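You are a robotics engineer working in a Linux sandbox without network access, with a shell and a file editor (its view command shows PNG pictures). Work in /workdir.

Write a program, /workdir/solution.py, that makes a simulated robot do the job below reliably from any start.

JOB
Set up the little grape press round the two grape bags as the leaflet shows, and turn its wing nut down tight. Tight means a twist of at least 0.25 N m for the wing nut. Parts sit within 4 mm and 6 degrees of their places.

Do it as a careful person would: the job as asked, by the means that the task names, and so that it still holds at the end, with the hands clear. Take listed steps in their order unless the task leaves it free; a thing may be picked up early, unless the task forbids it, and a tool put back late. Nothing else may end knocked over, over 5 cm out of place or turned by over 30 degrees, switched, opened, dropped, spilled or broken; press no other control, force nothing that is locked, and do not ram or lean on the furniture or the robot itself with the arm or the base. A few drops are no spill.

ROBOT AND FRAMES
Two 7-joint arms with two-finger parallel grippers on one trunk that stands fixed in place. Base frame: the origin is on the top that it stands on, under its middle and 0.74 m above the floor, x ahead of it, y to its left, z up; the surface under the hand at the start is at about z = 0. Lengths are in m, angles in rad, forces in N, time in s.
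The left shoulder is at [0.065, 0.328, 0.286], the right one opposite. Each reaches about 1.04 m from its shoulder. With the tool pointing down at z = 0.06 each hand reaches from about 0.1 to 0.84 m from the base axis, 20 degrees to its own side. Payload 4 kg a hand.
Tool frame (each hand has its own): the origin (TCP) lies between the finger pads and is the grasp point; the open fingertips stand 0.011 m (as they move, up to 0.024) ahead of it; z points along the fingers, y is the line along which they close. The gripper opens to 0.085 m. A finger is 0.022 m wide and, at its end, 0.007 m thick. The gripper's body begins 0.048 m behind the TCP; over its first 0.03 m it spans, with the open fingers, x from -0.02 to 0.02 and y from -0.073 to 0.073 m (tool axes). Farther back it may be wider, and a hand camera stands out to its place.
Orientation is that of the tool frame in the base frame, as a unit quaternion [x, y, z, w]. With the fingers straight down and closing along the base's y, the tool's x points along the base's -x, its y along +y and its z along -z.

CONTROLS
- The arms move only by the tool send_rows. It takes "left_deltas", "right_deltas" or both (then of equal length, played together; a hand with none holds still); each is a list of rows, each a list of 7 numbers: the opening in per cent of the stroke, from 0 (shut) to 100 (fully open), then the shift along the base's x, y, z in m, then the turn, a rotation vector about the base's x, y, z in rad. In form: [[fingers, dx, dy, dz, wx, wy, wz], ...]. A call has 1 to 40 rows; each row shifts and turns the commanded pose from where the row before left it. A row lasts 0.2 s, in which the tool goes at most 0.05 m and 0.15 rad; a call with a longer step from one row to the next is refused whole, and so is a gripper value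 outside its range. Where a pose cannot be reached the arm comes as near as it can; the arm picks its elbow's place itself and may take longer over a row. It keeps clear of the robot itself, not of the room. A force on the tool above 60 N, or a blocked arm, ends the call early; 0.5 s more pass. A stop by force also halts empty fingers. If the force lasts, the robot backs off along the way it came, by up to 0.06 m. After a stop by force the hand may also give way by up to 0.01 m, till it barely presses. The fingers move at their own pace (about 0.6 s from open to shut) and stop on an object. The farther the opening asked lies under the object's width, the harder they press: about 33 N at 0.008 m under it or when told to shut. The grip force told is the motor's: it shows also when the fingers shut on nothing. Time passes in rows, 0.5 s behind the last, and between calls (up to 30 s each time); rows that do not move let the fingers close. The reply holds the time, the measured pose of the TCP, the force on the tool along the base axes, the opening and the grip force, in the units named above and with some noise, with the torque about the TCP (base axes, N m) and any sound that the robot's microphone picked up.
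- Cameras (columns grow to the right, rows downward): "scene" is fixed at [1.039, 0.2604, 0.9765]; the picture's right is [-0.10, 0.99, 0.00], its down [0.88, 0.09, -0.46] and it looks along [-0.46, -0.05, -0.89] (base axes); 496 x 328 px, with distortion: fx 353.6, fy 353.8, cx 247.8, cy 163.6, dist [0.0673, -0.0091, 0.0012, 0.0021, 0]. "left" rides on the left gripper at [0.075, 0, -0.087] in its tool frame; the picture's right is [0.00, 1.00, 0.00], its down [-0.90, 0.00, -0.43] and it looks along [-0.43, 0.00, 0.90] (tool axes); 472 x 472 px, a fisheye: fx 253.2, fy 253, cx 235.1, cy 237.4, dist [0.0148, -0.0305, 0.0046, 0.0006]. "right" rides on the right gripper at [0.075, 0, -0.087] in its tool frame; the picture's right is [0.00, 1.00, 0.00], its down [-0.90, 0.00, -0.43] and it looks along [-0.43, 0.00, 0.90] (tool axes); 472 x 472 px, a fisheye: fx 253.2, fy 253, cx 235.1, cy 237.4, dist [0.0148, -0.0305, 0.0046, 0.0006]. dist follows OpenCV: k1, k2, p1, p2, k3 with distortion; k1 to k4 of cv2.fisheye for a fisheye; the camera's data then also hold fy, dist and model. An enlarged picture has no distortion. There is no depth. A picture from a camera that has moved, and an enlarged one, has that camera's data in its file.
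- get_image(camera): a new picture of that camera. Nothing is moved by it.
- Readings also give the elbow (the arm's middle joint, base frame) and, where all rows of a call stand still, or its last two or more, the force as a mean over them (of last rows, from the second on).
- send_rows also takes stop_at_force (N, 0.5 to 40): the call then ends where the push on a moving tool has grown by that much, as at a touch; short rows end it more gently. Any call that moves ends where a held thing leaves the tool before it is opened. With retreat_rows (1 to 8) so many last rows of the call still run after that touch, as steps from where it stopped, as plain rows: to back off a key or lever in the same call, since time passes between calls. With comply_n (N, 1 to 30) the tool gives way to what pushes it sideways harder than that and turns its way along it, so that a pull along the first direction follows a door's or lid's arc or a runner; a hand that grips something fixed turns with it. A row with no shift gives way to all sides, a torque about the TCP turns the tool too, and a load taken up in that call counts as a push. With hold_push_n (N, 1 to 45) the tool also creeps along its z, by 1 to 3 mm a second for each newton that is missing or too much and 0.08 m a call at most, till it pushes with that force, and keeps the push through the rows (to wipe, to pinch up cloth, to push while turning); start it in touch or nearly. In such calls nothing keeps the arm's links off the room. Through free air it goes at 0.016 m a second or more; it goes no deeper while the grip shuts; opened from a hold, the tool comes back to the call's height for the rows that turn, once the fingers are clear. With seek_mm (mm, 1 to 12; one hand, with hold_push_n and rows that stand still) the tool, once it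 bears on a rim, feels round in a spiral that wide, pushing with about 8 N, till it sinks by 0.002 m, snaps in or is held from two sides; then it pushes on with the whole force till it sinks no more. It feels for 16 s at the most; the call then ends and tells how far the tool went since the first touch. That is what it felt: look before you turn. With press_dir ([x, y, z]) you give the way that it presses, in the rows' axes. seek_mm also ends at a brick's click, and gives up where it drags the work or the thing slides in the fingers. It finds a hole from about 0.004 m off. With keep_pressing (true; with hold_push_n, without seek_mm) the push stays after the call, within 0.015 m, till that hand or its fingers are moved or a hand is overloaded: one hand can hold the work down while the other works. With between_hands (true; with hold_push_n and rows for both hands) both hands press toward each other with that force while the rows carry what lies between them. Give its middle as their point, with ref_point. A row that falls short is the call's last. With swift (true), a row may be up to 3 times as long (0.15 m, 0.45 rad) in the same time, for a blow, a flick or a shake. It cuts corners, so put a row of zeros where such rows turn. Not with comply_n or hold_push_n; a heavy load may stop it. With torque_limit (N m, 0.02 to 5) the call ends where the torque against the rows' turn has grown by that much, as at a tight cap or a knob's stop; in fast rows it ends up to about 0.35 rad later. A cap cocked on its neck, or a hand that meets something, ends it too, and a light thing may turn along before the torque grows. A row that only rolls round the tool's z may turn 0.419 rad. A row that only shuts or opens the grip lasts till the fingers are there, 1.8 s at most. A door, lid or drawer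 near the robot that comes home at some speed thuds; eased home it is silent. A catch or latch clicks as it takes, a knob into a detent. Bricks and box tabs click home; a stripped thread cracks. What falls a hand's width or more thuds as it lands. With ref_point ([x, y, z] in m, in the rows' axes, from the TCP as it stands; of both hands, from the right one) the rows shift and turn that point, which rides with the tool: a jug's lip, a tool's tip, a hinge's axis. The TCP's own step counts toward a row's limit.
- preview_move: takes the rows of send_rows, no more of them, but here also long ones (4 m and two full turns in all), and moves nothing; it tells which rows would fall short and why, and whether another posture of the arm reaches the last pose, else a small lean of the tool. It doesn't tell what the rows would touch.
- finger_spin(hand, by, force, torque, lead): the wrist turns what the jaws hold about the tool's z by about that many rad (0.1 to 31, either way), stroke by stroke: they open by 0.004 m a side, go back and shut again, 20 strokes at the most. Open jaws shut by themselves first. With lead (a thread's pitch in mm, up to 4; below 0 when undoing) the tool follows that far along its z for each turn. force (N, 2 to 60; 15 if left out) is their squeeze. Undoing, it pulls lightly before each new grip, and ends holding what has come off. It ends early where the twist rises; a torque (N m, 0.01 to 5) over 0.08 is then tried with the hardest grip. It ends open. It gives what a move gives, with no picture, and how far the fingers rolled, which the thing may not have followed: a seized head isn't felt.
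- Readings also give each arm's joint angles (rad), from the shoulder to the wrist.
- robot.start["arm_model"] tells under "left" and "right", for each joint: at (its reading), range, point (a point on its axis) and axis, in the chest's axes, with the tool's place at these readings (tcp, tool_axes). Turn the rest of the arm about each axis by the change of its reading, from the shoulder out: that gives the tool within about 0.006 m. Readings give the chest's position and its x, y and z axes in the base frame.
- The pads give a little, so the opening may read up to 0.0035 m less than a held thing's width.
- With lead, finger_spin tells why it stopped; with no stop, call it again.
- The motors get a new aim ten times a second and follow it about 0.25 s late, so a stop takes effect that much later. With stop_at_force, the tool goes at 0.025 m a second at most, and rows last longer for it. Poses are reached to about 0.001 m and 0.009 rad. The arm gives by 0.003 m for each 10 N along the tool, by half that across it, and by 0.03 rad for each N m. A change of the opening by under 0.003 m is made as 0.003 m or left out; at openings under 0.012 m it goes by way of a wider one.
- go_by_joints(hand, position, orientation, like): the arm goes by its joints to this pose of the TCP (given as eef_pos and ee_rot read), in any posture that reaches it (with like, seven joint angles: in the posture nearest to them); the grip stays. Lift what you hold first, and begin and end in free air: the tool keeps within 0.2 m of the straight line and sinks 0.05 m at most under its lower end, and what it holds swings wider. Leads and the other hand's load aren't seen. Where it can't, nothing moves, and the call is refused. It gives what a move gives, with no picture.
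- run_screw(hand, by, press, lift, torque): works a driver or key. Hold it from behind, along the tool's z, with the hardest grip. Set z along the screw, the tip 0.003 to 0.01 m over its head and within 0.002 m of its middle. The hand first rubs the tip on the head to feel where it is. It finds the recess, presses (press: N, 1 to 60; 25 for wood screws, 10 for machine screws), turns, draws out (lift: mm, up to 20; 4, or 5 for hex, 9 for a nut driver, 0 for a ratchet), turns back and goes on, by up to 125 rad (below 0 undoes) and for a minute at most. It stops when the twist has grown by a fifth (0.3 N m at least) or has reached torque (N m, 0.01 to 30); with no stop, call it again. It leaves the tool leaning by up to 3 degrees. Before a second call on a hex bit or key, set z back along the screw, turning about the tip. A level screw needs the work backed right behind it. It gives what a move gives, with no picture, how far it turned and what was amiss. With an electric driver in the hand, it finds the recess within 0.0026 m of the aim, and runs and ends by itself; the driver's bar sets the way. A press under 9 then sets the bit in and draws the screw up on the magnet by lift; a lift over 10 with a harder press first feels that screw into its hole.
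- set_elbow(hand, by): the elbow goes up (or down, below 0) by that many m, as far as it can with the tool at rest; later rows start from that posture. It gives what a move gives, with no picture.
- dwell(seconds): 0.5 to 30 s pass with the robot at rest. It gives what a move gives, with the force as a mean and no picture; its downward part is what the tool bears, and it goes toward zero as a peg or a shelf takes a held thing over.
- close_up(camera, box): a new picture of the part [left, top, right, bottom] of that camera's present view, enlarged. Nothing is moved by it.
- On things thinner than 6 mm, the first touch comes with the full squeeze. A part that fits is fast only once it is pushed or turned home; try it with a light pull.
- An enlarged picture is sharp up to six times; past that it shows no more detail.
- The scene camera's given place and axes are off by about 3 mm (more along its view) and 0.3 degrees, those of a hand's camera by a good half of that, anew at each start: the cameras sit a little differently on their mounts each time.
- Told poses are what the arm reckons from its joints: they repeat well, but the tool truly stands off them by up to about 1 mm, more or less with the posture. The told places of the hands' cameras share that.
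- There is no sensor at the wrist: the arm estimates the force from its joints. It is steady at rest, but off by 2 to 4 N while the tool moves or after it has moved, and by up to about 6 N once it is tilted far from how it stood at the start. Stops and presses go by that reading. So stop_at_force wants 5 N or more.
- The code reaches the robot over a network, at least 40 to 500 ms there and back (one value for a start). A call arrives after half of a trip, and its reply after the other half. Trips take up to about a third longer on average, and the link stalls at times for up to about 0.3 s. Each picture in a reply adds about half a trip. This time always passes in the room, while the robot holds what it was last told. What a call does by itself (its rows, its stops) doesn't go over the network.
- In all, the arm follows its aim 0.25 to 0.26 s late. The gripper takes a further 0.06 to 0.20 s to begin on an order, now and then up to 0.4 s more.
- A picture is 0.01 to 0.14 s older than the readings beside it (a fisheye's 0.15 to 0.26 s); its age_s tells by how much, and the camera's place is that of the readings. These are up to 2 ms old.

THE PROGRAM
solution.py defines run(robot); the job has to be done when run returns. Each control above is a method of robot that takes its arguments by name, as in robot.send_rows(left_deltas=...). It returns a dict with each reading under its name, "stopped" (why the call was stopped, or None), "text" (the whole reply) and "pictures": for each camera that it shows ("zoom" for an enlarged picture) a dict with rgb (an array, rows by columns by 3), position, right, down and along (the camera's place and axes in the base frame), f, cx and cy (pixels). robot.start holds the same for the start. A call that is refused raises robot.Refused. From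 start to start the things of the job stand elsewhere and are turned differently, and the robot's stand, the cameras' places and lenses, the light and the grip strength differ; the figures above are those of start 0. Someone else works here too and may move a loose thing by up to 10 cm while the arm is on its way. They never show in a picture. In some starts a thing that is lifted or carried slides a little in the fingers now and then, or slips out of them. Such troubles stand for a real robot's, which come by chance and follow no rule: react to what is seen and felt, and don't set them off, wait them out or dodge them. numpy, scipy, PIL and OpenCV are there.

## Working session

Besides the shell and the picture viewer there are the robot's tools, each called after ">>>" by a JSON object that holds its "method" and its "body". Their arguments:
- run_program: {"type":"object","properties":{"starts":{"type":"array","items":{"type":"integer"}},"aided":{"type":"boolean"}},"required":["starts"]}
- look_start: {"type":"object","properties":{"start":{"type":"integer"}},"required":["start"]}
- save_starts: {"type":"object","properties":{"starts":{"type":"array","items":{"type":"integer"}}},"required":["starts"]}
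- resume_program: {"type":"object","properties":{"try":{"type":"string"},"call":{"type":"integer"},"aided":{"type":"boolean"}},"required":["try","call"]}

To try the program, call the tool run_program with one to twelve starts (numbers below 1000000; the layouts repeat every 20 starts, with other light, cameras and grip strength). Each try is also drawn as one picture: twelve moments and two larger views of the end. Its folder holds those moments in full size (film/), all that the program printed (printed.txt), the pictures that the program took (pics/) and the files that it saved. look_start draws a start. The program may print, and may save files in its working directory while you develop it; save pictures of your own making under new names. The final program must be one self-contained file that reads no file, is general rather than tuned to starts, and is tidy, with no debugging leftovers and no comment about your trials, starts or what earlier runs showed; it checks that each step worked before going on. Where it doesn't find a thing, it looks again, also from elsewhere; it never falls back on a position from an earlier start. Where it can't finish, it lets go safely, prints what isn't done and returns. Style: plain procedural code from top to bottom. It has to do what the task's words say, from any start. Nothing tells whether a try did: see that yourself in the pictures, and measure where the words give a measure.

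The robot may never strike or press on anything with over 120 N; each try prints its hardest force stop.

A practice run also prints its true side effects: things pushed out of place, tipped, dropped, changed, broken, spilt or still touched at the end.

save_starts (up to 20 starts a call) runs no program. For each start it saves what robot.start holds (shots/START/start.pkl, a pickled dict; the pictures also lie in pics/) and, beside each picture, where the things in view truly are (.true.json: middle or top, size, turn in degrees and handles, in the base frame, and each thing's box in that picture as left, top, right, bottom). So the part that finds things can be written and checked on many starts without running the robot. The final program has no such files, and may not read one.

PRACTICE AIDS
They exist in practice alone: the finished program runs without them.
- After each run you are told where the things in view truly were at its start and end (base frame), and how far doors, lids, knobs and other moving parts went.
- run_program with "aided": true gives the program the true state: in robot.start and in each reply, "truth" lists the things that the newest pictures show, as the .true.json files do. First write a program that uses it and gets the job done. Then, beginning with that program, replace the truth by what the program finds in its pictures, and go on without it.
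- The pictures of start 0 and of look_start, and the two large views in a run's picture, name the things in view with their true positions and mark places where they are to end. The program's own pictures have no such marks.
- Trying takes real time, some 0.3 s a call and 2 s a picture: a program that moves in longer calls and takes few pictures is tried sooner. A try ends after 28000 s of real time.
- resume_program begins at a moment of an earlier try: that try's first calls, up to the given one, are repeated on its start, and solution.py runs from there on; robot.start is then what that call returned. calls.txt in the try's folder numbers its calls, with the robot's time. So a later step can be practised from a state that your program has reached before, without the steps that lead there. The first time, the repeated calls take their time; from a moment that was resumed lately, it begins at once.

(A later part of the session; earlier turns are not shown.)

```bash
cd /workdir && cat src/hh_search.py src/i_work.py
```

```text
# ---------------------------------------------------------------- searching for a part that has fallen

SEARCH_RADIUS = 0.13
# how many turns about its length leave a part as it was
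LIKE_ROLLS = {"block": 4, "bag": 2}


def clues(view, kind, known, blur):
    """Maps of a view: where it shows a kind's colours, and edges of eight directions that no known thing explains."""
    rows, cols = view["rgb"].shape[:2]
    rays = np.dstack([(np.moveaxis(np.mgrid[:rows, :cols][::-1], 0, 2) - (view["cx"], view["cy"])) / view["f"], np.ones((rows, cols))])
    own = np.isin(colours_at(view, apply(view["pose"], rays)), [CODES[name] for name in LOOKS[kind] + ("pale",) * (kind == "staple")])
    image = cv2.GaussianBlur(view["rgb"].astype(np.float32), (0, 0), 1.0)
    down, right = (2 * change @ CONTRAST / (image.mean(2, keepdims=True) + 25) for change in np.gradient(image, axis=(0, 1)))
    unexplained = np.ones((rows, cols), np.uint8)
    for shape, T, _ in known:
        index = seen_edges(view, shape, T, [other for other in known if other[1] is not T])
        points, runs = apply(T, shape["points"][index]), 0.0016 * shape["runs"][index] @ T[:3, :3].T
        if len(index):
            cv2.polylines(unexplained, np.int32(np.rint(np.stack([project(view, points + s * runs) for s in (-1, 1)], 1))), False, 0, 4)
    pixels = blur * view["f"] / view["pose"][2, 3]
    disc = cv2.getStructuringElement(cv2.MORPH_ELLIPSE, (2 * int(0.6 * pixels) + 1,) * 2)
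    bearings = np.arange(8) * np.pi / 8
    strength = np.array([np.linalg.norm(np.cos(a) * down - np.sin(a) * right, axis=2) for a in bearings])
    strength = np.maximum(strength - np.roll(strength, 4, 0) * 2, 0) * unexplained
    edges = [cv2.GaussianBlur(cv2.dilate(np.float32(s ** 2 / (s ** 2 + 0.07 ** 2)), disc), (0, 0), 0.6 * pixels) for s in strength]
    return {"view": view, "colour": cv2.GaussianBlur(np.float32(own), (0, 0), 0.5 * pixels), "edges": np.array(edges)}


def pixels_in(view, poses, points):
    """The columns and rows at which an enlarged view shows the points of a model in each of the poses."""
    seen = riding(np.float32(inv(view["pose"]) @ poses), np.float32(points))
    return seen[..., :2] * (view["f"] / np.maximum(seen[..., 2:], 0.01)) + np.float32([view["cx"], view["cy"]])


def looked_up(maps, pixels, *layer):
    cols, rows = np.moveaxis(np.clip(np.rint(pixels), 0, np.array(maps.shape[:-3:-1]) - 1).astype(int), -1, 0)
    return maps[(*layer, rows, cols)]


def colour_match(shape, poses, all_clues):
    points = np.array([0.7 * corner + 0.3 * piece["middle"] for piece in shape["pieces"] if piece["solid"] for corner in piece["corners"]])
    points = points[np.linspace(0, len(points) - 1, min(20, len(points))).astype(int)]
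    return np.mean([looked_up(c["colour"], pixels_in(c["view"], poses, points)).mean(1) for c in all_clues], 0)


def edge_match(shape, poses, all_clues):
    """For each pose, how well the model's outline and creases lie on unexplained edges."""
    some = np.linspace(0, len(shape["points"]) - 1, 240).astype(int)
    points, faces, total = shape["points"][some], shape["faces"][some], 0
    for c in all_clues:
        eyes = np.einsum("pji,pj->pi", poses[:, :3, :3], c["view"]["pose"][:3, 3] - poses[:, :3, 3])
        front, back = (eyes @ faces[:, k].T > (faces[:, k] * points).sum(1) for k in (0, 1))
        shown = (front != back) | (shape["crease"][some] & front)
        pixels = pixels_in(c["view"], poses, points)
        run = pixels_in(c["view"], poses, points + 0.002 * shape["runs"][some]) - pixels
        weight = shown * np.hypot(run[..., 0], run[..., 1])
        layer = np.rint(np.arctan2(run[..., 1], run[..., 0]) * 8 / np.pi).astype(int) % 8
        total += (looked_up(c["edges"], pixels, layer) * weight).sum(1) / (weight.sum(1) + 1e-6)
    return total / len(all_clues)


def landings(shape, R, spots, ground):
    """The poses in which a model, turned so, comes down on the relief with its middle over each spot."""
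    points = (np.r_[shape["corners"][::len(shape["corners"]) // 80 + 1],
                    shape["points"][::len(shape["points"]) // 120 + 1]] - shape["middle"]) @ R.T
    heights = (heights_under(ground, spots[:, None] + points[:, :2], 0) - points[:, 2]).max(1)
    poses = np.tile(pose(R=R), (len(spots), 1, 1))
    poses[:, :3, 3] = np.c_[spots, heights] - R @ shape["middle"]
    return poses


def leaders(shape, poses, scores, count):
    """The best poses that are not alike."""
    marks = riding(poses, shape["middle"] + shape["radius"] * np.r_[np.eye(3), -np.eye(3)]).reshape(len(poses), -1)
    order, chosen = np.argsort(-scores)[:4000], []
    while len(order) and len(chosen) < count:
        chosen.append(order[0])
        order = order[np.abs(marks[order] - marks[order[0]]).max(1) > 0.25 * shape["radius"]]
    return poses[chosen]


def attitudes(kind, all_of_them):
    """Turns in which a part may lie: those in which it rests on level ground, or all."""
    tips = [np.zeros(3), *TOPPLED.get(kind, ())]
    if all_of_them:
        tips = [tilt * np.array([np.cos(a), np.sin(a), 0]) for tilt in np.arange(0.28, np.pi / min(2, LIKE_ROLLS.get(kind, 1)), 0.28)
                for a in np.arange(0, 2 * np.pi / LIKE_TURNS[kind], 0.28 / np.sin(tilt))]
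    return [turn(yaw * UP) @ turn(tip) for tip in tips for yaw in np.linspace(0, 2 * np.pi, 24 if all_of_them else 48, endpoint=False)]


def righted(kind, T):
    """Of the poses in which a part looks the same, the most upright."""
    middle, count = SHAPES[kind]["middle"], LIKE_ROLLS.get(kind, 1)
    return max((T @ twisted(np.eye(4), np.array([0, 0, 0, 2 * np.pi * k / count, 0, 0]), middle) for k in range(count)),
               key=lambda option: option[2, 2])


def search_views(views, kind, centre, others):
    """The pose of a part that lies anyhow on the table or on other things near the centre, and how sure it is."""
    shape, known, random = SHAPES[kind], solids(others, 0.0005), np.random.default_rng(0)
    ground, size = relief(others, centre, 0.3, 0.0015), shape["radius"]
    coarse, fine = ([clues(view, kind, known, blur) for view in views] for blur in (0.002 + 0.04 * size, 0.0017))
    step = 0.003 + 0.05 * size
    spots = np.mgrid[-SEARCH_RADIUS:SEARCH_RADIUS:step, -SEARCH_RADIUS:SEARCH_RADIUS:step].reshape(2, -1).T
    spots, best = centre[:2] + spots[np.hypot(*spots.T) < SEARCH_RADIUS], (0.0, np.eye(4))

    def rated(poses, all_clues):
        return edge_match(shape, poses, all_clues) + 0.6 * colour_match(shape, poses, all_clues)

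    for all_of_them in (False, True):
        poses = []
        for R in attitudes(kind, all_of_them):
            options = landings(shape, R, spots, ground)
            colour = colour_match(shape, options, coarse)
            options = options[colour >= max(0.8 * colour.max(), np.sort(colour)[-300])]
            poses += list(options[np.argsort(-rated(options, coarse))[:2]])
        poses = leaders(shape, np.array(poses), rated(np.array(poses), coarse), 40)
        for spread, all_clues, count in ((1, coarse, 40), (0.7, coarse, 30), (0.5, fine, 20), (0.35, fine, 12), (0.25, fine, 8)):
            for k, T in enumerate(poses):
                twists = spread * random.normal(size=(150, 6)) * np.repeat([0.6 * step, 0.11], 3) * np.linspace(0, 1, 150)[:, None] ** 0.3
                options = np.array([twisted(T, twist, apply(T, shape["middle"])) for twist in twists])
                poses[k] = options[rated(options, all_clues).argmax()]
            poses = leaders(shape, poses, rated(poses, all_clues), count)
        for T in poses:
            T, share, count = fit(views, shape, T, freedom((0.003, 0.003, 0.004), (5, 5, 5)), known)
            sure = min(1, count / 100) * (0.6 * share + 0.25 * rated(T[None], fine)[0])
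            note("guess", round(share, 2), count, round(sure, 2), edge_match(shape, T[None], fine), colour_match(shape, T[None], fine), apply(T, shape["middle"]), round(np.degrees(np.arccos(righted(kind, T)[2, 2]))))
            best = max(best, (sure, righted(kind, T)), key=lambda result: result[0])
        if best[0] > 0.8:
            break
    return best[1], best[0]


# ---------------------------------------------------------------- picking and placing

# how high a part hovers over its place before it is lowered
HOVER = {"bag": 0.03, "half": 0.03, "staple": 0.04, "board": 0.062, "block": 0.034, "plate": 0.062, "nut": 0.024}
# from how high a part may be let go where the basket leaves the fingers no room
DROPS = {"board": (0, 0.005, 0.01, 0.015)}
PITCH, TIGHT_TWIST = 0.002, 0.5


def has_moved(world, hand, thing):
    before = thing["pose"]
    if not locate(world, hand, thing):
        look_for(world, hand, thing)
        return True
    distance, angle = gap(before, thing["pose"])
    return distance > 0.005 or angle > 0.09


def close_on(world, plan):
    """Goes down to the thing of a plan and shuts the fingers. Returns whether they hold it."""
    hand, thing = plan["hand"], plan["thing"]
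    world["opening"][hand], world["goals"] = plan["opening"], [(hand, thing["pose"] @ plan["take"])]
    travel(world, hand, above(hand, thing["pose"] @ plan["take"], 0.09))
    if has_moved(world, hand, thing):
        return False
    expect(glide(world, hand, above(hand, thing["pose"] @ plan["take"], 0.035)))
    if has_moved(world, hand, thing):
        return False
    grasp = thing["pose"] @ plan["take"]
    expect(glide(world, hand, above(hand, grasp, 0.03)))
    feel(world, hand, [grasp], 9)
    if gap(tool(world, hand), grasp)[0] < 0.003:
        set_jaws(world, hand, 0)
        note("grip", jaw_width(world, hand), world["reading"][hand + "_grasp_force"], gap(tool(world, hand), grasp))
        if -0.005 < jaw_width(world, hand) - plan["width"] < 0.004 + 0.02 * gap(plan["take"], plan["grip"])[1]:
            return True
        set_jaws(world, hand, plan["opening"])
    note("missed", gap(tool(world, hand), grasp))
    expect(glide(world, hand, above(hand, grasp, 0.09)))
    if not has_moved(world, hand, thing):
        world["failures"][hand].append(grasp)
    return False


def pick(world, make_plan):
    """Takes up the thing of a plan, which is made anew whenever the thing has moved. Returns the plan."""
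    for _ in range(5):
        plan = make_plan()
        hand, thing = plan["hand"], plan["thing"]
        note("plan", thing["kind"], hand, round(plan["cost"], 1), thing["pose"][:3, 3], plan["opening"], stances_of(hand, thing["pose"] @ plan["take"])[0], "stop" in plan)
        if close_on(world, plan):
            break
    else:
        raise RuntimeError("the %s cannot be taken up" % thing["kind"])
    world["load"] = thing
    held = inv(plan["grip"]) @ plan["take"] @ inv(tool(world, hand)) @ thing["pose"]
    thing.update(held=held, width=plan["width"], source=None if thing.get("astray") else thing["pose"])
    expect(glide(world, hand, above(hand, tool(world, hand), 0.04), stride=0.008))
    thing["pose"] = tool(world, hand) @ thing["held"]
    sight_load(world, hand, [look(world, hand, outline_of(thing))])
    return plan


def release(world, hand):
    """Opens the fingers a little and draws them straight up."""
    load = world["load"]
    load["pose"] = tool(world, hand) @ load["held"]
    set_jaws(world, hand, max(jaw_width(world, hand), load["width"]) + RELEASE)
    world["load"] = None
    feel(world, hand, [above(hand, tool(world, hand), 0.02)], 10)
    expect(glide(world, hand, above(hand, tool(world, hand), 0.06)))


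def eyes_near(world, T):
    """The two eyes of the basket that are nearest to a pose."""
    eyes = np.concatenate([apply(t["pose"], EYE * [(1, 1, 1), (-1, 1, 1)]) for t in the_press(world) if t["kind"] == "half"])
    return eyes[np.argsort(np.linalg.norm(eyes - T[:3, 3], axis=1))[:2]]


def target_of(world, kind, place):
    """The pose of a place; for a staple, as the basket's eyes stand."""
    target = the_pan(world)["pose"] @ place
    if kind == "staple":
        eyes = eyes_near(world, target)
        across = np.arctan2(*(eyes[1] - eyes[0])[1::-1]) + np.pi / 2
        return flat(*eyes.mean(0)[:2], target[2, 3], yaw_of(target) + wrap(across - yaw_of(target), np.pi))
    return target


def aim(world, hand, place):
    """Sights the load and the press together. Returns the load's target."""
    load = world["load"]
    load["pose"] = tool(world, hand) @ load["held"]
    near = apply(target_of(world, load["kind"], place), SHAPES[load["kind"]]["corners"])
    views = [look(world, hand), look(world, hand, np.r_[outline_of(load), near])]
    sight_load(world, hand, views[1:])
    sight_press(world, views)
    if load["kind"] == "staple":
        for half in (t for t in the_press(world) if t["kind"] == "half"):
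            before = half["pose"]
            half["pose"], share, count = refit(world, views[1:], half, freedom((0.001, 0.001, 0.0005), (0, 0, 0.7)), search=False)
            note("half", share, count, (half["pose"] - before)[:3, 3] * 1000)
        note("eyes", apply(inv(the_pan(world)["pose"]), eyes_near(world, load["pose"])) * 1000)
    return target_of(world, load["kind"], place)


def lower(world, hand, place, drop):
    """Brings the load over its place in the press and lowers it there."""
    load, kind = world["load"], world["load"]["kind"]
    target, rise = target_of(world, kind, place), HOVER[kind] * UP
    aside = 0.02 * unit((apply(target, SHAPES[kind]["middle"]) - the_pan(world)["pose"][:3, 3]) * (1, 1, 0))
    if kind in ("plate", "nut"):
        aside = -0.06 * unit((target @ inv(load["held"]))[:3, 0] * (1, 1, 0))
    aside *= kind != "staple"
    world["goals"].append((hand, target @ inv(load["held"])))
    travel(world, hand, shifted(target, rise + aside) @ inv(load["held"]))
    for _ in range(3):
        goal = aim(world, hand, place) @ inv(load["held"])
        expect(glide(world, hand, shifted(goal, rise), stride=0.008))
        stop = feel(world, hand, [shifted(goal, rise - 0.007 * UP)], 8) or feel(world, hand, [shifted(goal, rise - 0.011 * UP), shifted(goal, drop * UP)], 8)
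        short = tool(world, hand)[2, 3] - goal[2, 3]
        note("lower", (tool(world, hand)[:3, 3] - goal[:3, 3]) * 1000, stop and stop[:60], world["reading"][hand + "_ft_force"])
        if short < drop + 0.003:
            return
        expect(not holds(world, hand) and "the %s has left the fingers" % kind)
        expect(glide(world, hand, shifted(tool(world, hand), rise - short * UP), shifted(goal, rise + aside), stride=0.008))
    raise RuntimeError("the %s does not go down into its place" % kind)


def set_down(world, hand, target):
    """Stands the load on the table."""
    load = world["load"]
    world["goals"].append((hand, target @ inv(load["held"])))
    travel(world, hand, above(hand, target @ inv(load["held"]), 0.04))
    load["pose"] = tool(world, hand) @ load["held"]
    sight_load(world, hand, [look(world, hand, outline_of(load))])
    goal = target @ inv(load["held"])
    feel(world, hand, [above(hand, goal, 0.02), goal], 8)
    release(world, hand)
    load.update(pose=target, astray=False)


def check_place(world, hand, thing, place):
    """Looks at a part that was let go, and finds how it truly lies."""
    views = [look(world, hand)]
    thing["pose"] = the_pan(world)["pose"] @ place
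    sight_press(world, views)
    target = thing["pose"] = the_pan(world)["pose"] @ place
    thing["pose"], share, count = refit(world, views, thing, freedom((0.005, 0.005, 0.002), (1.5, 1.5, 6)))
    note("check", thing["kind"], round(share, 2), count, (middle_of(thing) - middle_of(dict(thing, pose=target))) * 1000, np.degrees(rotvec((inv(target) @ thing["pose"])[:3, :3])))
    expect(share < 0.45 and "the %s is not seen in its place" % thing["kind"])


def roll_of(hand, T):
    return stances_of(hand, T)[0, 5]


def regrip_nut(world, hand, nut):
    """Turns the open hand back above the nut's wings, and takes the nut by its hub."""
    nut["pose"] = flat(*nut["pose"][:3, 3], yaw_of(nut["pose"]))
    views = [look(world, hand, outline_of(nut))]
    starts = [nut["pose"] @ flat(0, 0, 0, yaw) for yaw in np.arange(0, np.pi, np.pi / 5)]
    nut["pose"], share, _ = refit(world, views, nut, freedom((0.002, 0.002, 0.003), (0, 0, 22)), starts)
    note("nut", round(share, 2), nut["pose"][:3, 3] * 1000, np.degrees(yaw_of(nut["pose"])), [(t["centre"], t["yaw"]) for t in DEV.get("truth", []) if t["name"] == "wing nut"])
    expect(share < 0.45 and "the wing nut is not seen on the spindle")
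    grasps = [nut["pose"] @ flat(0, 0, 0.006 + linkage(nut["width"])[1], yaw) @ pose(R=DOWN) for yaw in (0, np.pi)]
    grasp = min(grasps, key=lambda T: abs(roll_of(hand, T) - 0.9))
    world["opening"][hand] = nut["width"] + 0.016
    travel(world, hand, shifted(grasp, 0.045 * UP))
    feel(world, hand, [shifted(grasp, 0.035 * UP), grasp], 9)
    set_jaws(world, hand, 0)
    world["load"], nut["held"] = nut, inv(tool(world, hand)) @ nut["pose"]
    expect(not holds(world, hand) and "the fingers missed the wing nut")


def is_tight(world, hand):
    """Measures the twist that the wing nut puts up against a small further turn."""
    before = world["robot"].dwell(seconds=1.5)[hand + "_wrist_torque"][2]
    play(world, hand, np.tile([0, 0, 0, 0, 0, -0.008], (5, 1)))
    world["reading"] = world["robot"].dwell(seconds=1.5)
    note("twist", before, world["reading"][hand + "_wrist_torque"][2])
    return world["reading"][hand + "_wrist_torque"][2] - before > TIGHT_TWIST


def screw_down(world, hand, nut):
    """Turns the wing nut down in half turns, and slowly at the last, till it is tight."""
    slowly = False
    for _ in range(70):
        if roll_of(hand, tool(world, hand)) < -1.35 or not holds(world, hand):
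            release(world, hand)
            regrip_nut(world, hand, nut)
        T = tool(world, hand)
        stride, options = (0.025, {"torque_limit": 0.5}) if slowly else (0.12, {"torque_limit": 0.35, "hold_push_n": 6})
        rows = np.tile([0, 0, -stride * slowly * PITCH / (2 * np.pi), 0, 0, -stride], (min(40, int((roll_of(hand, T) + 1.6) / stride) + 1), 1))
        stop = play(world, hand, rows, ref_point=(T[:3, :3] @ nut["held"][:3, 3] * (1, 1, 0)).tolist(), **options)
        nut["pose"] = tool(world, hand) @ nut["held"]
        note("turn", slowly, round(roll_of(hand, tool(world, hand)) - roll_of(hand, T), 3), nut["pose"][:3, 3] * 1000, world["reading"][hand + "_ft_force"], world["reading"][hand + "_wrist_torque"], stop and stop[:70])
        if stop and "torque" in stop and nut["pose"][2, 3] < NUT_SEAT + 0.0035:
            slowly = True
            if is_tight(world, hand):
                return
    raise RuntimeError("the wing nut does not get tight")
```

```bash
cd /workdir && cat src/j_job.py src/x_dev.py t_search.py t_lying.py t_plan.py
```

```text
# ---------------------------------------------------------------- the job

SPARE_MOVES = 10


def free_places(world, step):
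    taken = [thing["seat"] for thing in world["things"] if thing.get("step") == step]
    return [(seat, place) for seat, place in enumerate(STEPS[step][1]) if seat not in taken]


def loose_parts(world, kind):
    """The parts of a kind that are not in place; those that lie astray in the press come first."""
    loose = [thing for thing in world["things"] if thing["kind"] == kind and "step" not in thing]
    return [thing for thing in loose if thing.get("astray")] or loose


def accept(world, step, thing, slack):
    """Books a part as done if it sits within the slack (m) of a free place. Returns whether it does."""
    kind, pan = thing["kind"], the_pan(world)["pose"]
    for seat, place in free_places(world, step):
        off = middle_of(thing) - apply(pan @ place, SHAPES[kind]["middle"])
        tilt = np.arccos(min(1, thing["pose"][2, 2]))
        turned = 0 if kind == "plate" else min(gap(T, thing["pose"])[1] for T in alike(kind, pan @ place))
        if max(np.hypot(*off[:2]), abs(off[2])) < slack and max(tilt, turned) < 28 * slack:
            thing.update(step=step, seat=seat, astray=False)
            return True
    return False


def tighten(world, hand, step, nut):
    """Runs the wing nut, which is on the spindle, down and tight."""
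    if not world["load"]:
        hover_over(world, hand, nut["pose"][:3, 3], 0, 0.3)
        regrip_nut(world, hand, nut)
    screw_down(world, hand, nut)
    note("tight")
    if "PROBE" in globals(): PROBE(world, hand)
    release(world, hand)
    nut.update(step=step, seat=0, astray=False)


def fill_a_place(world, step):
    """Brings one more part of a step in, or nearer."""
    kind = STEPS[step][0]
    options = [(T, drop) for _, place in free_places(world, step) for T in alike(kind, place) for drop in DROPS.get(kind, (0,))]

    def make_plan():
        loose = loose_parts(world, kind)
        expect(not loose and "no %s is found" % kind)
        plan = plan_part(world, loose, [(shifted(the_pan(world)["pose"] @ T, drop * UP), 200 * drop) for T, drop in options])
        expect(not plan and "no grip takes a %s to its place" % kind)
        return plan

    for thing in loose_parts(world, kind):
        if thing.get("threaded"):
            return tighten(world, thing["threaded"], step, thing)
        if thing.get("astray") and kind != "nut" and accept(world, step, thing, 0.0032 + 0.0004 * world["redone"][step]):
            return
    world["redone"][step] += any(thing.get("astray") for thing in loose_parts(world, kind))
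    plan = pick(world, make_plan)
    hand, thing = plan["hand"], plan["thing"]
    if "stop" in plan:
        return set_down(world, hand, plan["stop"])
    place, drop = options[plan["choice"]]
    lower(world, hand, place, drop)
    thing["astray"] = True
    if kind == "nut":
        thing["threaded"] = hand
        return tighten(world, hand, step, thing)
    release(world, hand)
    check_place(world, hand, thing, place)


def put_away(world):
    """Frees the hand: what it still holds goes back to where it came from, or else to a free spot on the table."""
    hand, load = world["busy"], world["load"]
    for who, goal in world["goals"] if not load or holds(world, hand) else ():
        world["failures"][who].append(goal)
    world["goals"] = []
    if load and load.get("threaded"):
        release(world, hand)
    elif load and holds(world, hand):
        source, load["source"] = load["source"], None
        targets = [source] if source is not None else [T for spot in free_spots(world, load) for T in rests_at(load["kind"], spot)]
        expect(not targets and "there is no room on the table for the %s" % load["kind"])
        set_down(world, hand, targets[effort(world, hand, np.array(targets) @ inv(load["held"])).argmin()])
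    elif load:
        load.update(pose=tool(world, hand) @ load["held"], lost=True)
        world["fallen"].add(load["kind"])
        world["load"] = None


def regroup(world):
    """After a mishap: frees the hand and takes stock anew."""
    put_away(world)
    if "DROPPED" in globals(): DROPPED(world)
    survey(world)
    sharpen(world)
    note([(t["kind"], np.round(middle_of(t)[:2], 3).tolist(), round(np.degrees(yaw_of(t["pose"])))) for t in world["things"] if "step" not in t])


def begin(world):
    """Takes stock of the table, and finds how the hands' cameras sit."""
    world["things"] = []
    unfold(world)
    survey(world)
    for hand in ("right", "left"):
        calibrate(world, hand)
    sharpen(world)
    note([(t["kind"], np.round(middle_of(t)[:2], 3).tolist(), round(np.degrees(yaw_of(t["pose"])))) for t in world["things"]])


def let_down(world):
    """Lowers the load where it is till it bears on something, and lets it go."""
    hand = world["busy"]
    feel(world, hand, [shifted(tool(world, hand), (0.012 - tool(world, hand)[2, 3]) * UP)], 8)
    release(world, hand)


def withdraw(world):
    if world["busy"]:
        travel(world, world["busy"], poses_of(world["busy"], PARKED[world["busy"]])[0])


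def succeeds(world, tries, action, *arguments):
    """Tries an action so many times. Returns whether it went well."""
    for _ in range(tries):
        try:
            action(world, *arguments)
            return True
        except (RuntimeError, world["robot"].Refused) as trouble:
            print("Trouble:", trouble)
            note("TROUBLE", str(trouble)[:200], world["busy"] and tool(world, world["busy"])[:3, 3])
    return False


def assemble(world):
    """Works through the leaflet's steps in their order, for as long as each gets done."""
    for step, (_, places) in enumerate(STEPS):
        for _ in range(2 * len(places) + SPARE_MOVES):
            if not free_places(world, step):
                break
            if not succeeds(world, 1, fill_a_place, step) and not succeeds(world, 3, regroup):
                return
        if free_places(world, step):
            return


def run(robot):
    world = {"robot": robot, "reading": robot.start, "opening": dict.fromkeys(HANDS, STROKE), "busy": None, "load": None,
             "goals": [], "failures": {hand: [] for hand in HANDS}, "mounts": dict.fromkeys(HANDS, np.eye(4)),
             "things": [], "fallen": set(), "redone": [0] * len(STEPS), "bare": np.zeros(TABLE_SIZE, bool)}
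    if succeeds(world, 3, begin):
        assemble(world)
    if not succeeds(world, 3, put_away):
        succeeds(world, 1, let_down)
    if not succeeds(world, 3, withdraw):
        print("Not done: the hands are not clear.")
    undone = ["%s (%d)" % (kind, len(free_places(world, step))) for step, (kind, _) in enumerate(STEPS) if free_places(world, step)]
    print("Not done: " + ", ".join(undone) + "." if undone else "The press is set up and its wing nut is tight.")


import pickle, time, os, json
np.set_printoptions(precision=2, suppress=True, linewidth=200)
DEV = {"calls": 0}


def note(*words):
    with open("notes.txt", "a") as f:
        print("[%d]" % DEV["calls"], *[np.round(w, 3).tolist() if isinstance(w, (np.ndarray, float, tuple)) and not isinstance(w, str) else str(w).replace("np.float64", "") for w in words], file=f)


class Counting:
    def __init__(self, robot):
        self._r = robot
    def __getattr__(self, name):
        value = getattr(self._r, name)
        if name in ("start", "Refused"):
            return DEV.get("start", value) if name == "start" else value
        def call(**kw):
            DEV["calls"] += 1
            reply = value(**kw)
            if "truth" in reply:
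                DEV["truth"] = reply["truth"]
            if "sound" in reply["text"] or "heard" in reply["text"]:
                note("SOUND", [l for l in reply["text"].split("\n") if "sound" in l or "heard" in l])
            return reply
        return call


_look = look
def look(world, camera, points=None):
    view = _look(world, camera, points)
    keep = {k: v for k, v in view.items() if k not in ("blockers", "rgb")}
    cv2.imwrite("view%04d.png" % DEV["calls"], view["rgb"][..., ::-1])
    pickle.dump({"view": keep, "things": [{k: v for k, v in t.items() if k != "view"} for t in world["things"]],
                 "load": [t is world["load"] for t in world["things"]], "truth": DEV.get("truth"),
                 "tool": tool(world, camera) if camera in HANDS else None, "width": jaw_width(world, camera) if camera in HANDS else None},
                open("view%04d.pkl" % DEV["calls"], "wb"))
    return view


def DROPPED(world):
    hand = world["busy"]
    for thing in world["things"]:
        if thing.get("lost"):
            note("LOST", thing["kind"], thing["pose"][:3, 3], "source", thing["source"] is not None and thing["source"][:3, 3], "pan", the_pan(world)["pose"][:3, 3])
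            point = middle_of(thing) * (1, 1, 0)
            for roll in (0, 1.9, -1.9):
                hover_over(world, hand, point, roll, 0.3)
                look(world, hand)
                look(world, hand, point + np.c_[circle(0.13), np.full(24, 0.05)])
            note("truth", [(t["centre"], t["yaw"], t.get("tilt")) for t in DEV.get("truth", []) if thing["kind"] in t["name"]])


_run = run
def run(robot):
    _run(Counting(robot))
from showview import *
load('d_find','e_reach','f_plan','g_move','h_look','hh_search');G['note']=lambda *a:V and print('  ',*a); globals().update(G)
np.set_printoptions(precision=3,suppress=True,linewidth=160)
V='-v' in sys.argv
def cases(run):
    import re
    L=open(f'runs/{run}/notes.txt').read().split('\n')
    for i,l in enumerate(L):
        if ' LOST ' in l:
            a=int(l[1:l.index(']')]);t=[x for x in L[i:] if ' truth ' in x][0];b=int(t[1:t.index(']')])
            yield l.split()[2],[n for n in range(a,b+1) if glob.glob(f'runs/{run}/view{n:04d}.pkl')],t
if __name__=='__main__':
  ims=[]
  for run in [a for a in sys.argv[1:] if a!='-v']:
    for kind,ns,t in cases(run):
        vs=[getview(run,n) for n in ns];vs=[x for x in vs if x[0].get('model')!='fisheye'];d=vs[0][1];views=[x[0] for x in vs]
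        th=[t for t in d['things'] if t.get('lost')][0];t0=time.time()
        T,sure=search_views(views,kind,middle_of(th),[t for t in d['things'] if t is not th])
        print(run,kind,'%.2f'%sure,apply(T,SHAPES[kind]['middle']),'tilt %.0f'%np.degrees(np.arccos(T[2,2])),'%.0fs'%(time.time()-t0),t[:110],flush=True)
        ims.append(overlay(views[0],[(SHAPES[kind],T)],1))
  sheet(ims,4,'a.png',.8)
from t_plan import *
rng=np.random.default_rng(0)
kind=sys.argv[1]
for s in map(int,sys.argv[2:]):
    th=layout(s);pan=[t for t in th if t['kind']=='pan'][0]['pose'];table=fake_table(th)
    step=[k for k,_ in STEPS].index(kind)
    for k,places in STEPS[:step]:
        for P,t in zip(places,[t for t in th if t['kind']==k]): t['pose']=pan@P
    t=[t for t in th if t['kind']==kind][0];w=W(th,table);spots=free_spots(w,t);out=[]
    for n in range(4):
        t['pose']=flat(*spots[n%len(spots)],rng.uniform(0,6.3))@toppled(kind)[n%len(toppled(kind))];t0=time.time()
        p=plan_part(w,[t],[(T,0) for T in alike(kind,pan@STEPS[step][1][n%2])])
        out.append('None' if not p else '%s%.1f lean%.2f %s'%(p['hand'][0],p['cost'],np.arccos(-(t['pose']@p['take'])[2,2]),'RELAY' if 'stop' in p else ''));out.append('%.0fs'%(time.time()-t0))
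    print(s,out,flush=True)
from dev import *
load('a_geom','b_shapes','c_fit','d_find','e_reach','f_plan'); globals().update(G)
np.set_printoptions(precision=2,suppress=True,linewidth=160)
HOVER = {"bag": 0.03, "half": 0.03, "staple": 0.04, "board": 0.062, "block": 0.034, "plate": 0.062, "nut": 0.024}
PARKED = {"left": np.array([1.3, 0.32, 0.42, 0, 0, 0]), "right": np.array([-1.3, 0.32, 0.42, 0, 0, 0])}
def fake_table(th):
    m=np.zeros(TABLE_SIZE,np.uint8);pts=np.array([(t['pose'][:2,3]-TABLE_LOW)/TABLE_CELL for t in th])[:,::-1].astype(np.int32)
    cv2.fillPoly(m,[cv2.convexHull(pts)],1);return cv2.dilate(m,np.ones((25,25),np.uint8))>0
def W(th,table): return {'things':th,'bare':table,'failures':{'left':[],'right':[]}}
if __name__=='__main__':
  ims=[]
  for s in map(int,sys.argv[1:]):
    th=layout(s);pan=[t for t in th if t['kind']=='pan'][0]['pose'];t0=time.time();out=[];table=fake_table(th);tr=0
    g0=whole_relief(th);im=np.dstack([np.clip(g0[0]*1500,0,255)]*2+[on_table(table,ground_grid(g0['low'],g0['cell'],g0[0].shape))*90]).astype(np.uint8);im=cv2.resize(im,None,fx=2,fy=2)
    for kind,places in STEPS:
        places=list(places)
        while places:
            drops=(0,.005,.01,.015) if kind=='board' else (0,)
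            tg=[(shifted(T,d*UP),200*d,n) for n,P in enumerate(places) for T in alike(kind,pan@P) for d in drops]
            loose=[t for t in th if t['kind']==kind and not t.get('placed')]
            p=plan_part(W(th,table),loose,[x[:2] for x in tg])
            if not p:
                out.append(f'{kind}:NONE{loose[0]["pose"][:2,3]}'); t=loose[0];t['pose']=pan@places.pop(0);t['placed']=1;continue
            t=p['thing'];h=p['hand'];g=p['grip'];t1=time.time()
            goal=p['stop'] if 'stop' in p else tg[p['choice']][0]
            r0=find_route(h,poses_of(h,PARKED[h])[0],above(h,t['pose']@p['take'],.09),skin(gripper(p['opening']))[::3],np.zeros((0,3)),whole_relief(th),table)
            ld=apply(inv(g),skin(SHAPES[kind])[::3])
            r=find_route(h,above(h,t['pose']@p['take'],.04),shifted(goal,HOVER[kind]*UP)@g,skin(gripper(p['width']))[::3],ld,whole_relief([u for u in th if u is not t]),table)
            tr+=time.time()-t1
            if r:
                P=riding(r[1],ld)
                for q,z in zip(P.mean(1),P[...,2].min(1)): cv2.circle(im,tuple(int(c) for c in (2*(q[:2]-g0['low'])/g0['cell'])[::-1]),2,(int(min(255,z*1500)),int(max(0,255-z*1500)),0),-1)
            out.append('%s:%s%.1f%s%s%s'%(kind[:3],h[0],p['cost'],'' if r0 else ' NOAPPROACH','' if r else ' NOROUTE',' RELAY%.2f'%gap(p['take'],g)[1] if 'stop' in p else ''))
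            if 'stop' in p: t['pose']=p['stop'];continue
            t['pose']=pan@places.pop(tg[p['choice']][2]);t['placed']=1
    print(s,'%.0fs/%.0fs'%(time.time()-t0,tr),*out,flush=True)
    Image.fromarray(im[250:850,180:800]).save(f'v/route{s}.png')
```

```bash
cd /workdir && cat showview.py dev.py | head -90; for r in 019_start23 019_start24 019_start25 019_start27 019_start29 019_start30 019_start32 019_start33; do echo $r; grep -E "LOST|truth|TROUBLE" runs/$r/notes.txt | cut -c1-220; done
```

```text
from dev import *
load('a_geom','b_shapes','c_fit'); globals().update(G)
def getview(run,n):
    d=pickle.load(open(f'runs/{run}/view{n:04d}.pkl','rb'));v=d['view'];v['rgb']=cv2.imread(f'runs/{run}/view{n:04d}.png')[...,::-1].copy()
    v['blockers']=[(gripper(d['width']),d['tool'],.0015)] if d['tool'] is not None else []
    return v,d
if __name__=='__main__':
    run=sys.argv[1];ims=[]
    for n in sys.argv[2:]:
        raw=n.endswith('r');v,d=getview(run,int(n.rstrip('r')))
        items=[(SHAPES[t['kind']],t['pose']) for t in d['things'] if t['kind']!='leaflet']
        im=cv2.resize(v['rgb'],None,fx=1.4,fy=1.4,interpolation=cv2.INTER_CUBIC)
        for k,(m,T) in enumerate([] if raw else items):
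            i=seen_edges(v,m,T,[(a,b,0) for j,(a,b) in enumerate(items) if j!=k])
            for p in (project(v,apply(T,m['points'][i])) if len(i) else []): cv2.circle(im,tuple(int(((c+.5)*1.4-.5)*16) for c in p),13,[(0,255,0),(255,255,0),(0,255,255)][k%3],-1,cv2.LINE_AA,4)
        cv2.putText(im,n,(5,20),0,.7,(255,255,255),2);ims.append(im)
    sheet(ims,min(3,len(ims)),'a.png')
import pickle,json,glob,sys,time
from PIL import Image
def load(*names):
    for n in names: exec(compile(open(f'/workdir/src/{n}.py').read(),n,'exec'),G)
G={}
def mkview(pic,cam=None):
    import numpy as np
    from scipy.spatial.transform import Rotation
    v=dict(pic); R=Rotation.from_matrix(np.stack([pic['right'],pic['down'],pic['along']],1)).as_matrix()
    v['pose']=G['pose'](pic['position'],R); v['camera']=cam
    return v
def overlay(view,items,sc=2,blockers=()):
    import numpy as np,cv2
    im=cv2.resize(view['rgb'],None,fx=sc,fy=sc,interpolation=cv2.INTER_CUBIC)
    for k,(m,T) in enumerate(items):
        i=G['seen_edges'](view,m,T,blockers)
        if not len(i): continue
        for p in G['project'](view,G['apply'](T,m['points'][i])):
            cv2.circle(im,(int(((p[0]+.5)*sc-.5)*16),int(((p[1]+.5)*sc-.5)*16)),int(8*sc),[(0,255,0),(255,255,0),(0,255,255)][k%3],-1,cv2.LINE_AA,4)
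    return im
def sheet(ims,cols,name,sc=1):
    w=max(i.shape[1] for i in ims);h=max(i.shape[0] for i in ims)
    M=Image.new('RGB',(w*cols,h*((len(ims)+cols-1)//cols)))
    for i,m in enumerate(ims): M.paste(Image.fromarray(m),((i%cols)*w,(i//cols)*h))
    if sc!=1: M=M.resize((int(M.width*sc),int(M.height*sc)),Image.LANCZOS)
    M.save('/workdir/v/'+name)
NAME={'press pan':'pan','basket half':'half','staple':'staple','grape bag':'bag','press board':'board','press block':'block','thrust plate':'plate','wing nut':'nut','leaflet':'leaflet'}
def truth_poses(things):
    import numpy as np
    out=[]
    for t in things:
        k=NAME.get(t['name'])
        if not k: continue
        m=G['SHAPES'][k]['middle'] if k!='leaflet' else np.zeros(3)
        out.append((k,G['flat'](*t['centre'][:2],t['foot_top_z'][0],np.radians(t['yaw']))@G['flat'](-m[0],-m[1]),t))
    return out
def start_truth(s):
    seen={}
    for c in ('scene','left','right'):
        for t in json.load(open(f'/workdir/shots/{s}/pics/000_{c}.true.json'))['things']: seen[tuple(t['centre'])]=t
    return truth_poses(seen.values())
def layout(s):
    import numpy as np
    th=[{'kind':k,'pose':T} for k,T,_ in start_truth(s)]
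    st=[t['pose'] for t in th if t['kind']=='staple']
    th.append({'kind':'holder','pose':G['flat'](*((st[0]+st[1])[:2,3]/2),0,G['yaw_of'](st[0])+np.pi/2)})
    return th
019_start23
[43] TROUBLE stopped in row 9 (left hand): the held thing left the tool; the commanded pose is now the measured one [0.589, 0.233, 0.084]
[45] TROUBLE the bag has left the fingers [0.589, 0.233, 0.084]
[45] LOST bag [0.614, 0.246, 0.04] source False pan [0.385, 0.192, 0.0]
[55] truth [([0.27, 0.045, 0.025], -85.0, 0), ([0.615, 0.246, 0.025], -154.0, 0)]
[93] TROUBLE no grip takes a bag to its place [0.384, 0.149, 0.164]
[120] TROUBLE stopped in row 8 (left hand): the held thing left the tool; the commanded pose is now the measured one [0.273, 0.016, 0.081]
[120] LOST bag [0.27, 0.043, 0.04] source [0.27, 0.044, 0.0] pan [0.385, 0.191, 0.0]
[130] truth [([0.271, 0.032, 0.025], -84.0, 0), ([0.407, 0.171, 0.065], 46.0, 0)]
[198] TROUBLE stopped in row 7 (left hand): the held thing left the tool; the commanded pose is now the measured one [0.418, 0.347, 0.147]
[198] LOST half [0.466, 0.399, 0.04] source [0.517, 0.408, 0.0] pan [0.385, 0.192, 0.0]
[208] truth [([0.415, 0.165, 0.09], -133.0, 0), ([0.414, 0.371, 0.036], 143.0, 90)]
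[240] TROUBLE no half is found [0.212, 0.722, 0.396]
[254] TROUBLE the right hand fell short of its goal [0.525, -0.102, 0.397]
[269] TROUBLE the right hand fell short of its goal [0.524, -0.103, 0.396]
[277] TROUBLE the left hand fell short of its goal [0.532, 0.106, 0.396]
019_start24
019_start25
[61] TROUBLE no grip takes a bag to its place [0.252, -0.076, 0.276]
019_start27
019_start29
[106] TROUBLE stopped in row 10 (left hand): the held thing left the tool; the commanded pose is now the measured one [0.628, 0.298, 0.146]
[106] LOST half [0.572, 0.342, 0.039] source [0.486, 0.465, 0.0] pan [0.417, 0.149, 0.0]
[116] truth [([0.39, 0.176, 0.09], 45.0, 0), ([0.643, 0.296, 0.036], -137.0, 90)]
[148] TROUBLE no grip takes a half to its place [0.212, 0.721, 0.396]
[180] TROUBLE no grip takes a half to its place [0.213, 0.721, 0.397]
[194] TROUBLE the right hand fell short of its goal [0.524, -0.102, 0.396]
[209] TROUBLE the right hand fell short of its goal [0.524, -0.104, 0.397]
[224] TROUBLE the right hand fell short of its goal [0.525, -0.104, 0.397]
019_start30
[46] TROUBLE stopped in row 6 (left hand): the held thing left the tool; the commanded pose is now the measured one [0.411, -0.131, 0.08]
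[46] LOST bag [0.434, -0.145, 0.038] source [0.426, -0.159, 0.0] pan [0.424, 0.076, 0.0]
[56] truth [([0.428, -0.156, 0.025], 152.0, 0), ([0.62, 0.166, 0.025], 167.0, 0)]
[335] TROUBLE stopped in row 32 (right hand): the held thing left the tool; the commanded pose is now the measured one [-0.058, -0.204, 0.164]
[335] LOST plate [-0.061, -0.21, 0.128] source [-0.048, -0.236, 0.0] pan [0.424, 0.076, 0.0]
[345] truth [([-0.061, -0.22, 0.013], -54.0, 0)]
019_start32
019_start33
[163] TROUBLE stopped in row 26 (left hand): the held thing left the tool; the commanded pose is now the measured one [0.305, 0.123, 0.079]
[163] LOST board [0.302, 0.157, 0.036] source [0.418, -0.027, 0.0] pan [0.389, 0.3, 0.0]
[173] truth [([0.292, 0.113, 0.015], 173.0, 0), ([0.409, 0.537, 0.015], 87.0, 0), ([0.3, -0.895, 0.07], 90.0, 0)]
```

```bash
cd /workdir && sed -i 's/for n in range(a,b+1) if/for n in range(a+1,b+1) if/' t_search.py && python t_search.py 019_start23 019_start29 019_start30 019_start33
```

```text
019_start23 bag 0.96 [0.615 0.246 0.026] tilt 2 4s [55] truth [([0.27, 0.045, 0.025], -85.0, 0), ([0.615, 0.246, 0.025], -154.0, 0)]
019_start23 bag 0.95 [0.27  0.032 0.026] tilt 1 4s [130] truth [([0.271, 0.032, 0.025], -84.0, 0), ([0.407, 0.171, 0.065], 46.0, 0)]
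019_start23 half 0.85 [0.413 0.371 0.037] tilt 90 5s [208] truth [([0.415, 0.165, 0.09], -133.0, 0), ([0.414, 0.371, 0.036], 143.0, 90)]
019_start29 half 0.83 [0.644 0.296 0.036] tilt 90 6s [116] truth [([0.39, 0.176, 0.09], 45.0, 0), ([0.643, 0.296, 0.036], -137.0, 90)]
019_start30 bag 0.95 [ 0.428 -0.155  0.026] tilt 2 4s [56] truth [([0.428, -0.156, 0.025], 152.0, 0), ([0.62, 0.166, 0.025], 167.0, 0)]
019_start30 plate 0.81 [-0.06  -0.221  0.015] tilt 0 3s [345] truth [([-0.061, -0.22, 0.013], -54.0, 0)]
019_start33 board 0.93 [0.292 0.112 0.016] tilt 1 3s [173] truth [([0.292, 0.113, 0.015], 173.0, 0), ([0.409, 0.537, 0.015], 87.0, 0), ([0.3, -0.895, 0.07], 90.0, 
```

View /workdir/v/a.png

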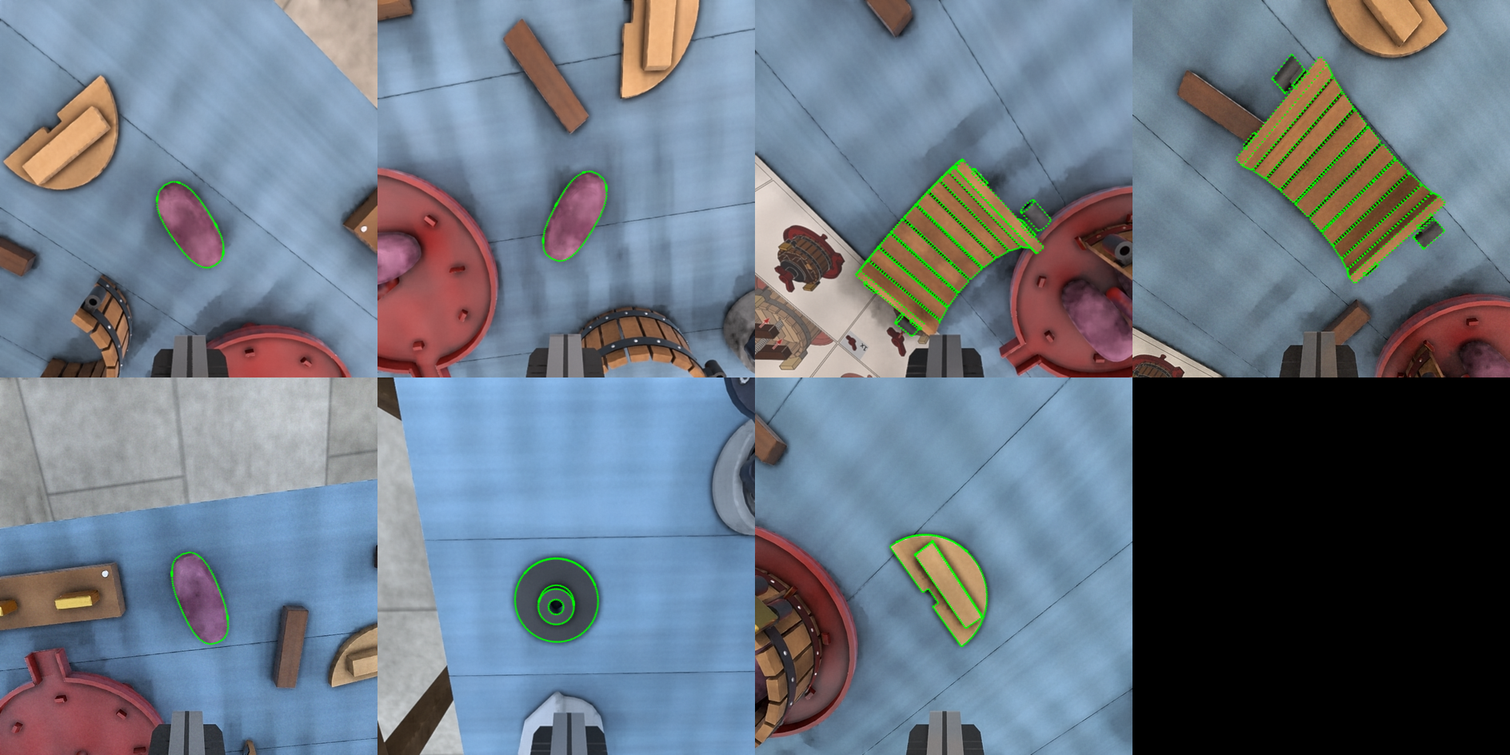

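```bash
cd /workdir && (timeout 500 python t_lying.py half 0 3 9 12 > /tmp/l1.txt 2>&1 & timeout 500 python t_lying.py half 1 5 7 15 > /tmp/l2.txt 2>&1; wait; cat /tmp/l1.txt /tmp/l2.txt)
```

```text
0 ['l0.2 lean1.57 RELAY', '5s', 'r18.5 lean1.03 RELAY', '5s', 'l0.7 lean1.57 RELAY', '4s', 'r9.0 lean0.55 RELAY', '3s']
3 ['None', '14s', 'r12.1 lean0.52 RELAY', '3s', 'l1.0 lean1.57 RELAY', '14s', 'r8.8 lean0.65 RELAY', '3s']
9 ['None', '9s', 'l8.7 lean0.65 RELAY', '3s', 'l0.2 lean1.57 RELAY', '11s', 'l7.7 lean0.65 RELAY', '3s']
12 ['None', '16s', 'r7.1 lean0.55 RELAY', '2s', 'l0.2 lean1.57 RELAY', '16s', 'r8.9 lean0.55 RELAY', '3s']
1 ['l0.2 lean1.57 RELAY', '17s', 'r7.4 lean0.65 RELAY', '3s', 'l0.2 lean1.57 RELAY', '14s', 'r8.8 lean0.55 RELAY', '3s']
5 ['None', '9s', 'l7.7 lean0.65 RELAY', '3s', 'r1.8 lean1.57 RELAY', '9s', 'l7.0 lean0.55 RELAY', '3s']
7 ['l0.2 lean1.57 RELAY', '5s', 'l7.3 lean0.65 RELAY', '2s', 'l0.2 lean1.57 RELAY', '6s', 'r8.3 lean0.55 RELAY', '2s']
15 ['l0.7 lean1.57 RELAY', '16s', 'r10.2 lean0.52 RELAY', '3s', 'None', '16s', 'r6.9 lean0.55 RELAY', '3s']
```

```bash
cd /workdir && grep -v joints runs/019_start25/notes.txt | sed -n 5,40p | cut -c1-260; echo; grep -v joints runs/019_start23/notes.txt | sed -n '/^\[6[0-9]\]/,/^\[11[0-9]\]/p' | cut -c1-260 | head -24
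```

```text
[35] [('bag', [0.253, -0.076], 34), ('bag', [0.715, 0.431], 16), ('pan', [0.418, 0.119], 49), ('block', [0.487, -0.021], 58), ('board', [0.356, -0.193], 133), ('half', [0.539, 0.371], 61), ('block', [0.327, -0.006], 134), ('board', [0.761, 0.323], -111), ('blo
[35] plan bag left 1.6 [0.715, 0.431, 0.0] 0.062 [0.132, 0.572, 0.058, 0.031, -0.207, 0.151] False
[37] locate bag [((1.0), 108, (1.6)), ((1.0), 108, (1.6))]
[39] locate bag [((1.0), 108, (0.2)), ((1.0), 108, (0.2))]
[42] grip 0.039 25.8 [0.001, 0.007]
[44] load bag 1.0 100 1 [-0.836, -0.671] [-0.507, 0.748, -0.573] [0.316, 0.244, -0.153] w 0.039
[48] load bag 1.0 100 1 [0.19, -0.205] [0.211, -1.013, 0.088] [-0.487, -0.688, -0.025] w 0.039
[48] press 0.84 827 [-0.398, -0.293, 0.0] 0.0 0.087
[51] lower [-0.118, 0.345, 0.45] None [1.9, 0.3, 5.5]
[55] press 0.86 645 [0.053, -0.273, 0.0] 0.0 0.073
[55] check bag 0.99 109 [-0.306, -0.035, 0.523] [0.065, -0.014, 0.205]
[55] plan bag left 3.3 [0.253, -0.076, 0.0] 0.062 [-1.387, 0.485, 0.055, 0.287, 0.127, -1.155] False
[57] locate bag [((1.0), 146, (1.1)), ((1.0), 146, (1.2))]
[59] locate bag [((0.33), 150, (6.5))]
[61] locate bag [((0.22), 118, (0.9)), ((1.0), 145, (69.6))]
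[61] TROUBLE no grip takes a bag to its place [0.252, -0.076, 0.276]
[78] [('pan', [0.418, 0.118], 49), ('leaflet', [0.393, 0.506], 49), ('bag', [0.23, -0.011], 45), ('board', [0.356, -0.193], 133), ('block', [0.485, -0.021], 58), ('block', [0.661, 0.151], 151), ('board', [0.762, 0.323], -111), ('half', [0.538, 0.371], 62), ('s
[78] plan bag left 13.7 [0.23, -0.011, 0.0] 0.049 [-1.501, 0.551, -0.017, 0.426, 0.616, -0.791] True
[82] locate bag [((1.0), 149, (2.9)), ((1.0), 149, (3.0))]
[84] locate bag [((0.89), 154, (0.7))]
[87] grip 0.038 25.6 [0.001, 0.008]
[89] load bag 0.7 93 30 [1.019, 12.333] [-6.443, -0.524, 10.566] [0.53, -1.618, 0.109] w 0.038
[91] load bag 0.85 91 1 [1.007, -1.909] [1.34, -0.052, 0.94] [0.748, -1.579, 0.098] w 0.038
[95] plan bag left 3.3 [0.228, -0.092, 0.0] 0.062 [-1.051, 0.559, 0.055, -0.158, 0.271, 0.528] False
[97] locate bag [((0.53), 146, (5.8)), ((1.0), 146, (13.7))]
[97] plan bag left 3.3 [0.242, -0.094, 0.0] 0.062 [-1.052, 0.573, 0.055, -0.13, 0.286, 0.428] False
[99] locate bag [((1.0), 144, (0.3)), ((1.0), 144, (0.3))]
[101] locate bag [((1.0), 150, (0.6)), ((1.0), 150, (0.6))]
[104] grip 0.039 25.7 [0.0, 0.007]
[106] load bag 1.0 107 1 [-0.187, 0.136] [-0.189, -0.599, -0.125] [-0.315, 0.164, -0.793] w 0.039
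[109] load bag 1.0 108 1 [-0.239, 0.666] [-0.362, -0.774, -0.203] [-0.065, -0.186, -0.161] w 0.039
[109] press 0.81 647 [-0.41, 0.198, 0.0] 0.0 -0.292
[112] lower [0.645, 0.25, 0.578] None [1.2, 2.3, 2.9]
[116] press 0.84 724 [0.279, -0.394, 0.0] 0.0 0.252
[116] check bag 0.97 142 [0.645, 0.037, 0.702] [-0.01, -0.148, -0.233]
[116] plan half left 1.0 [0.573, 0.353, 0.0] 0.03 [-0.04, 0.396, 0.117, 0.259, -0.178, 0.967] False
```

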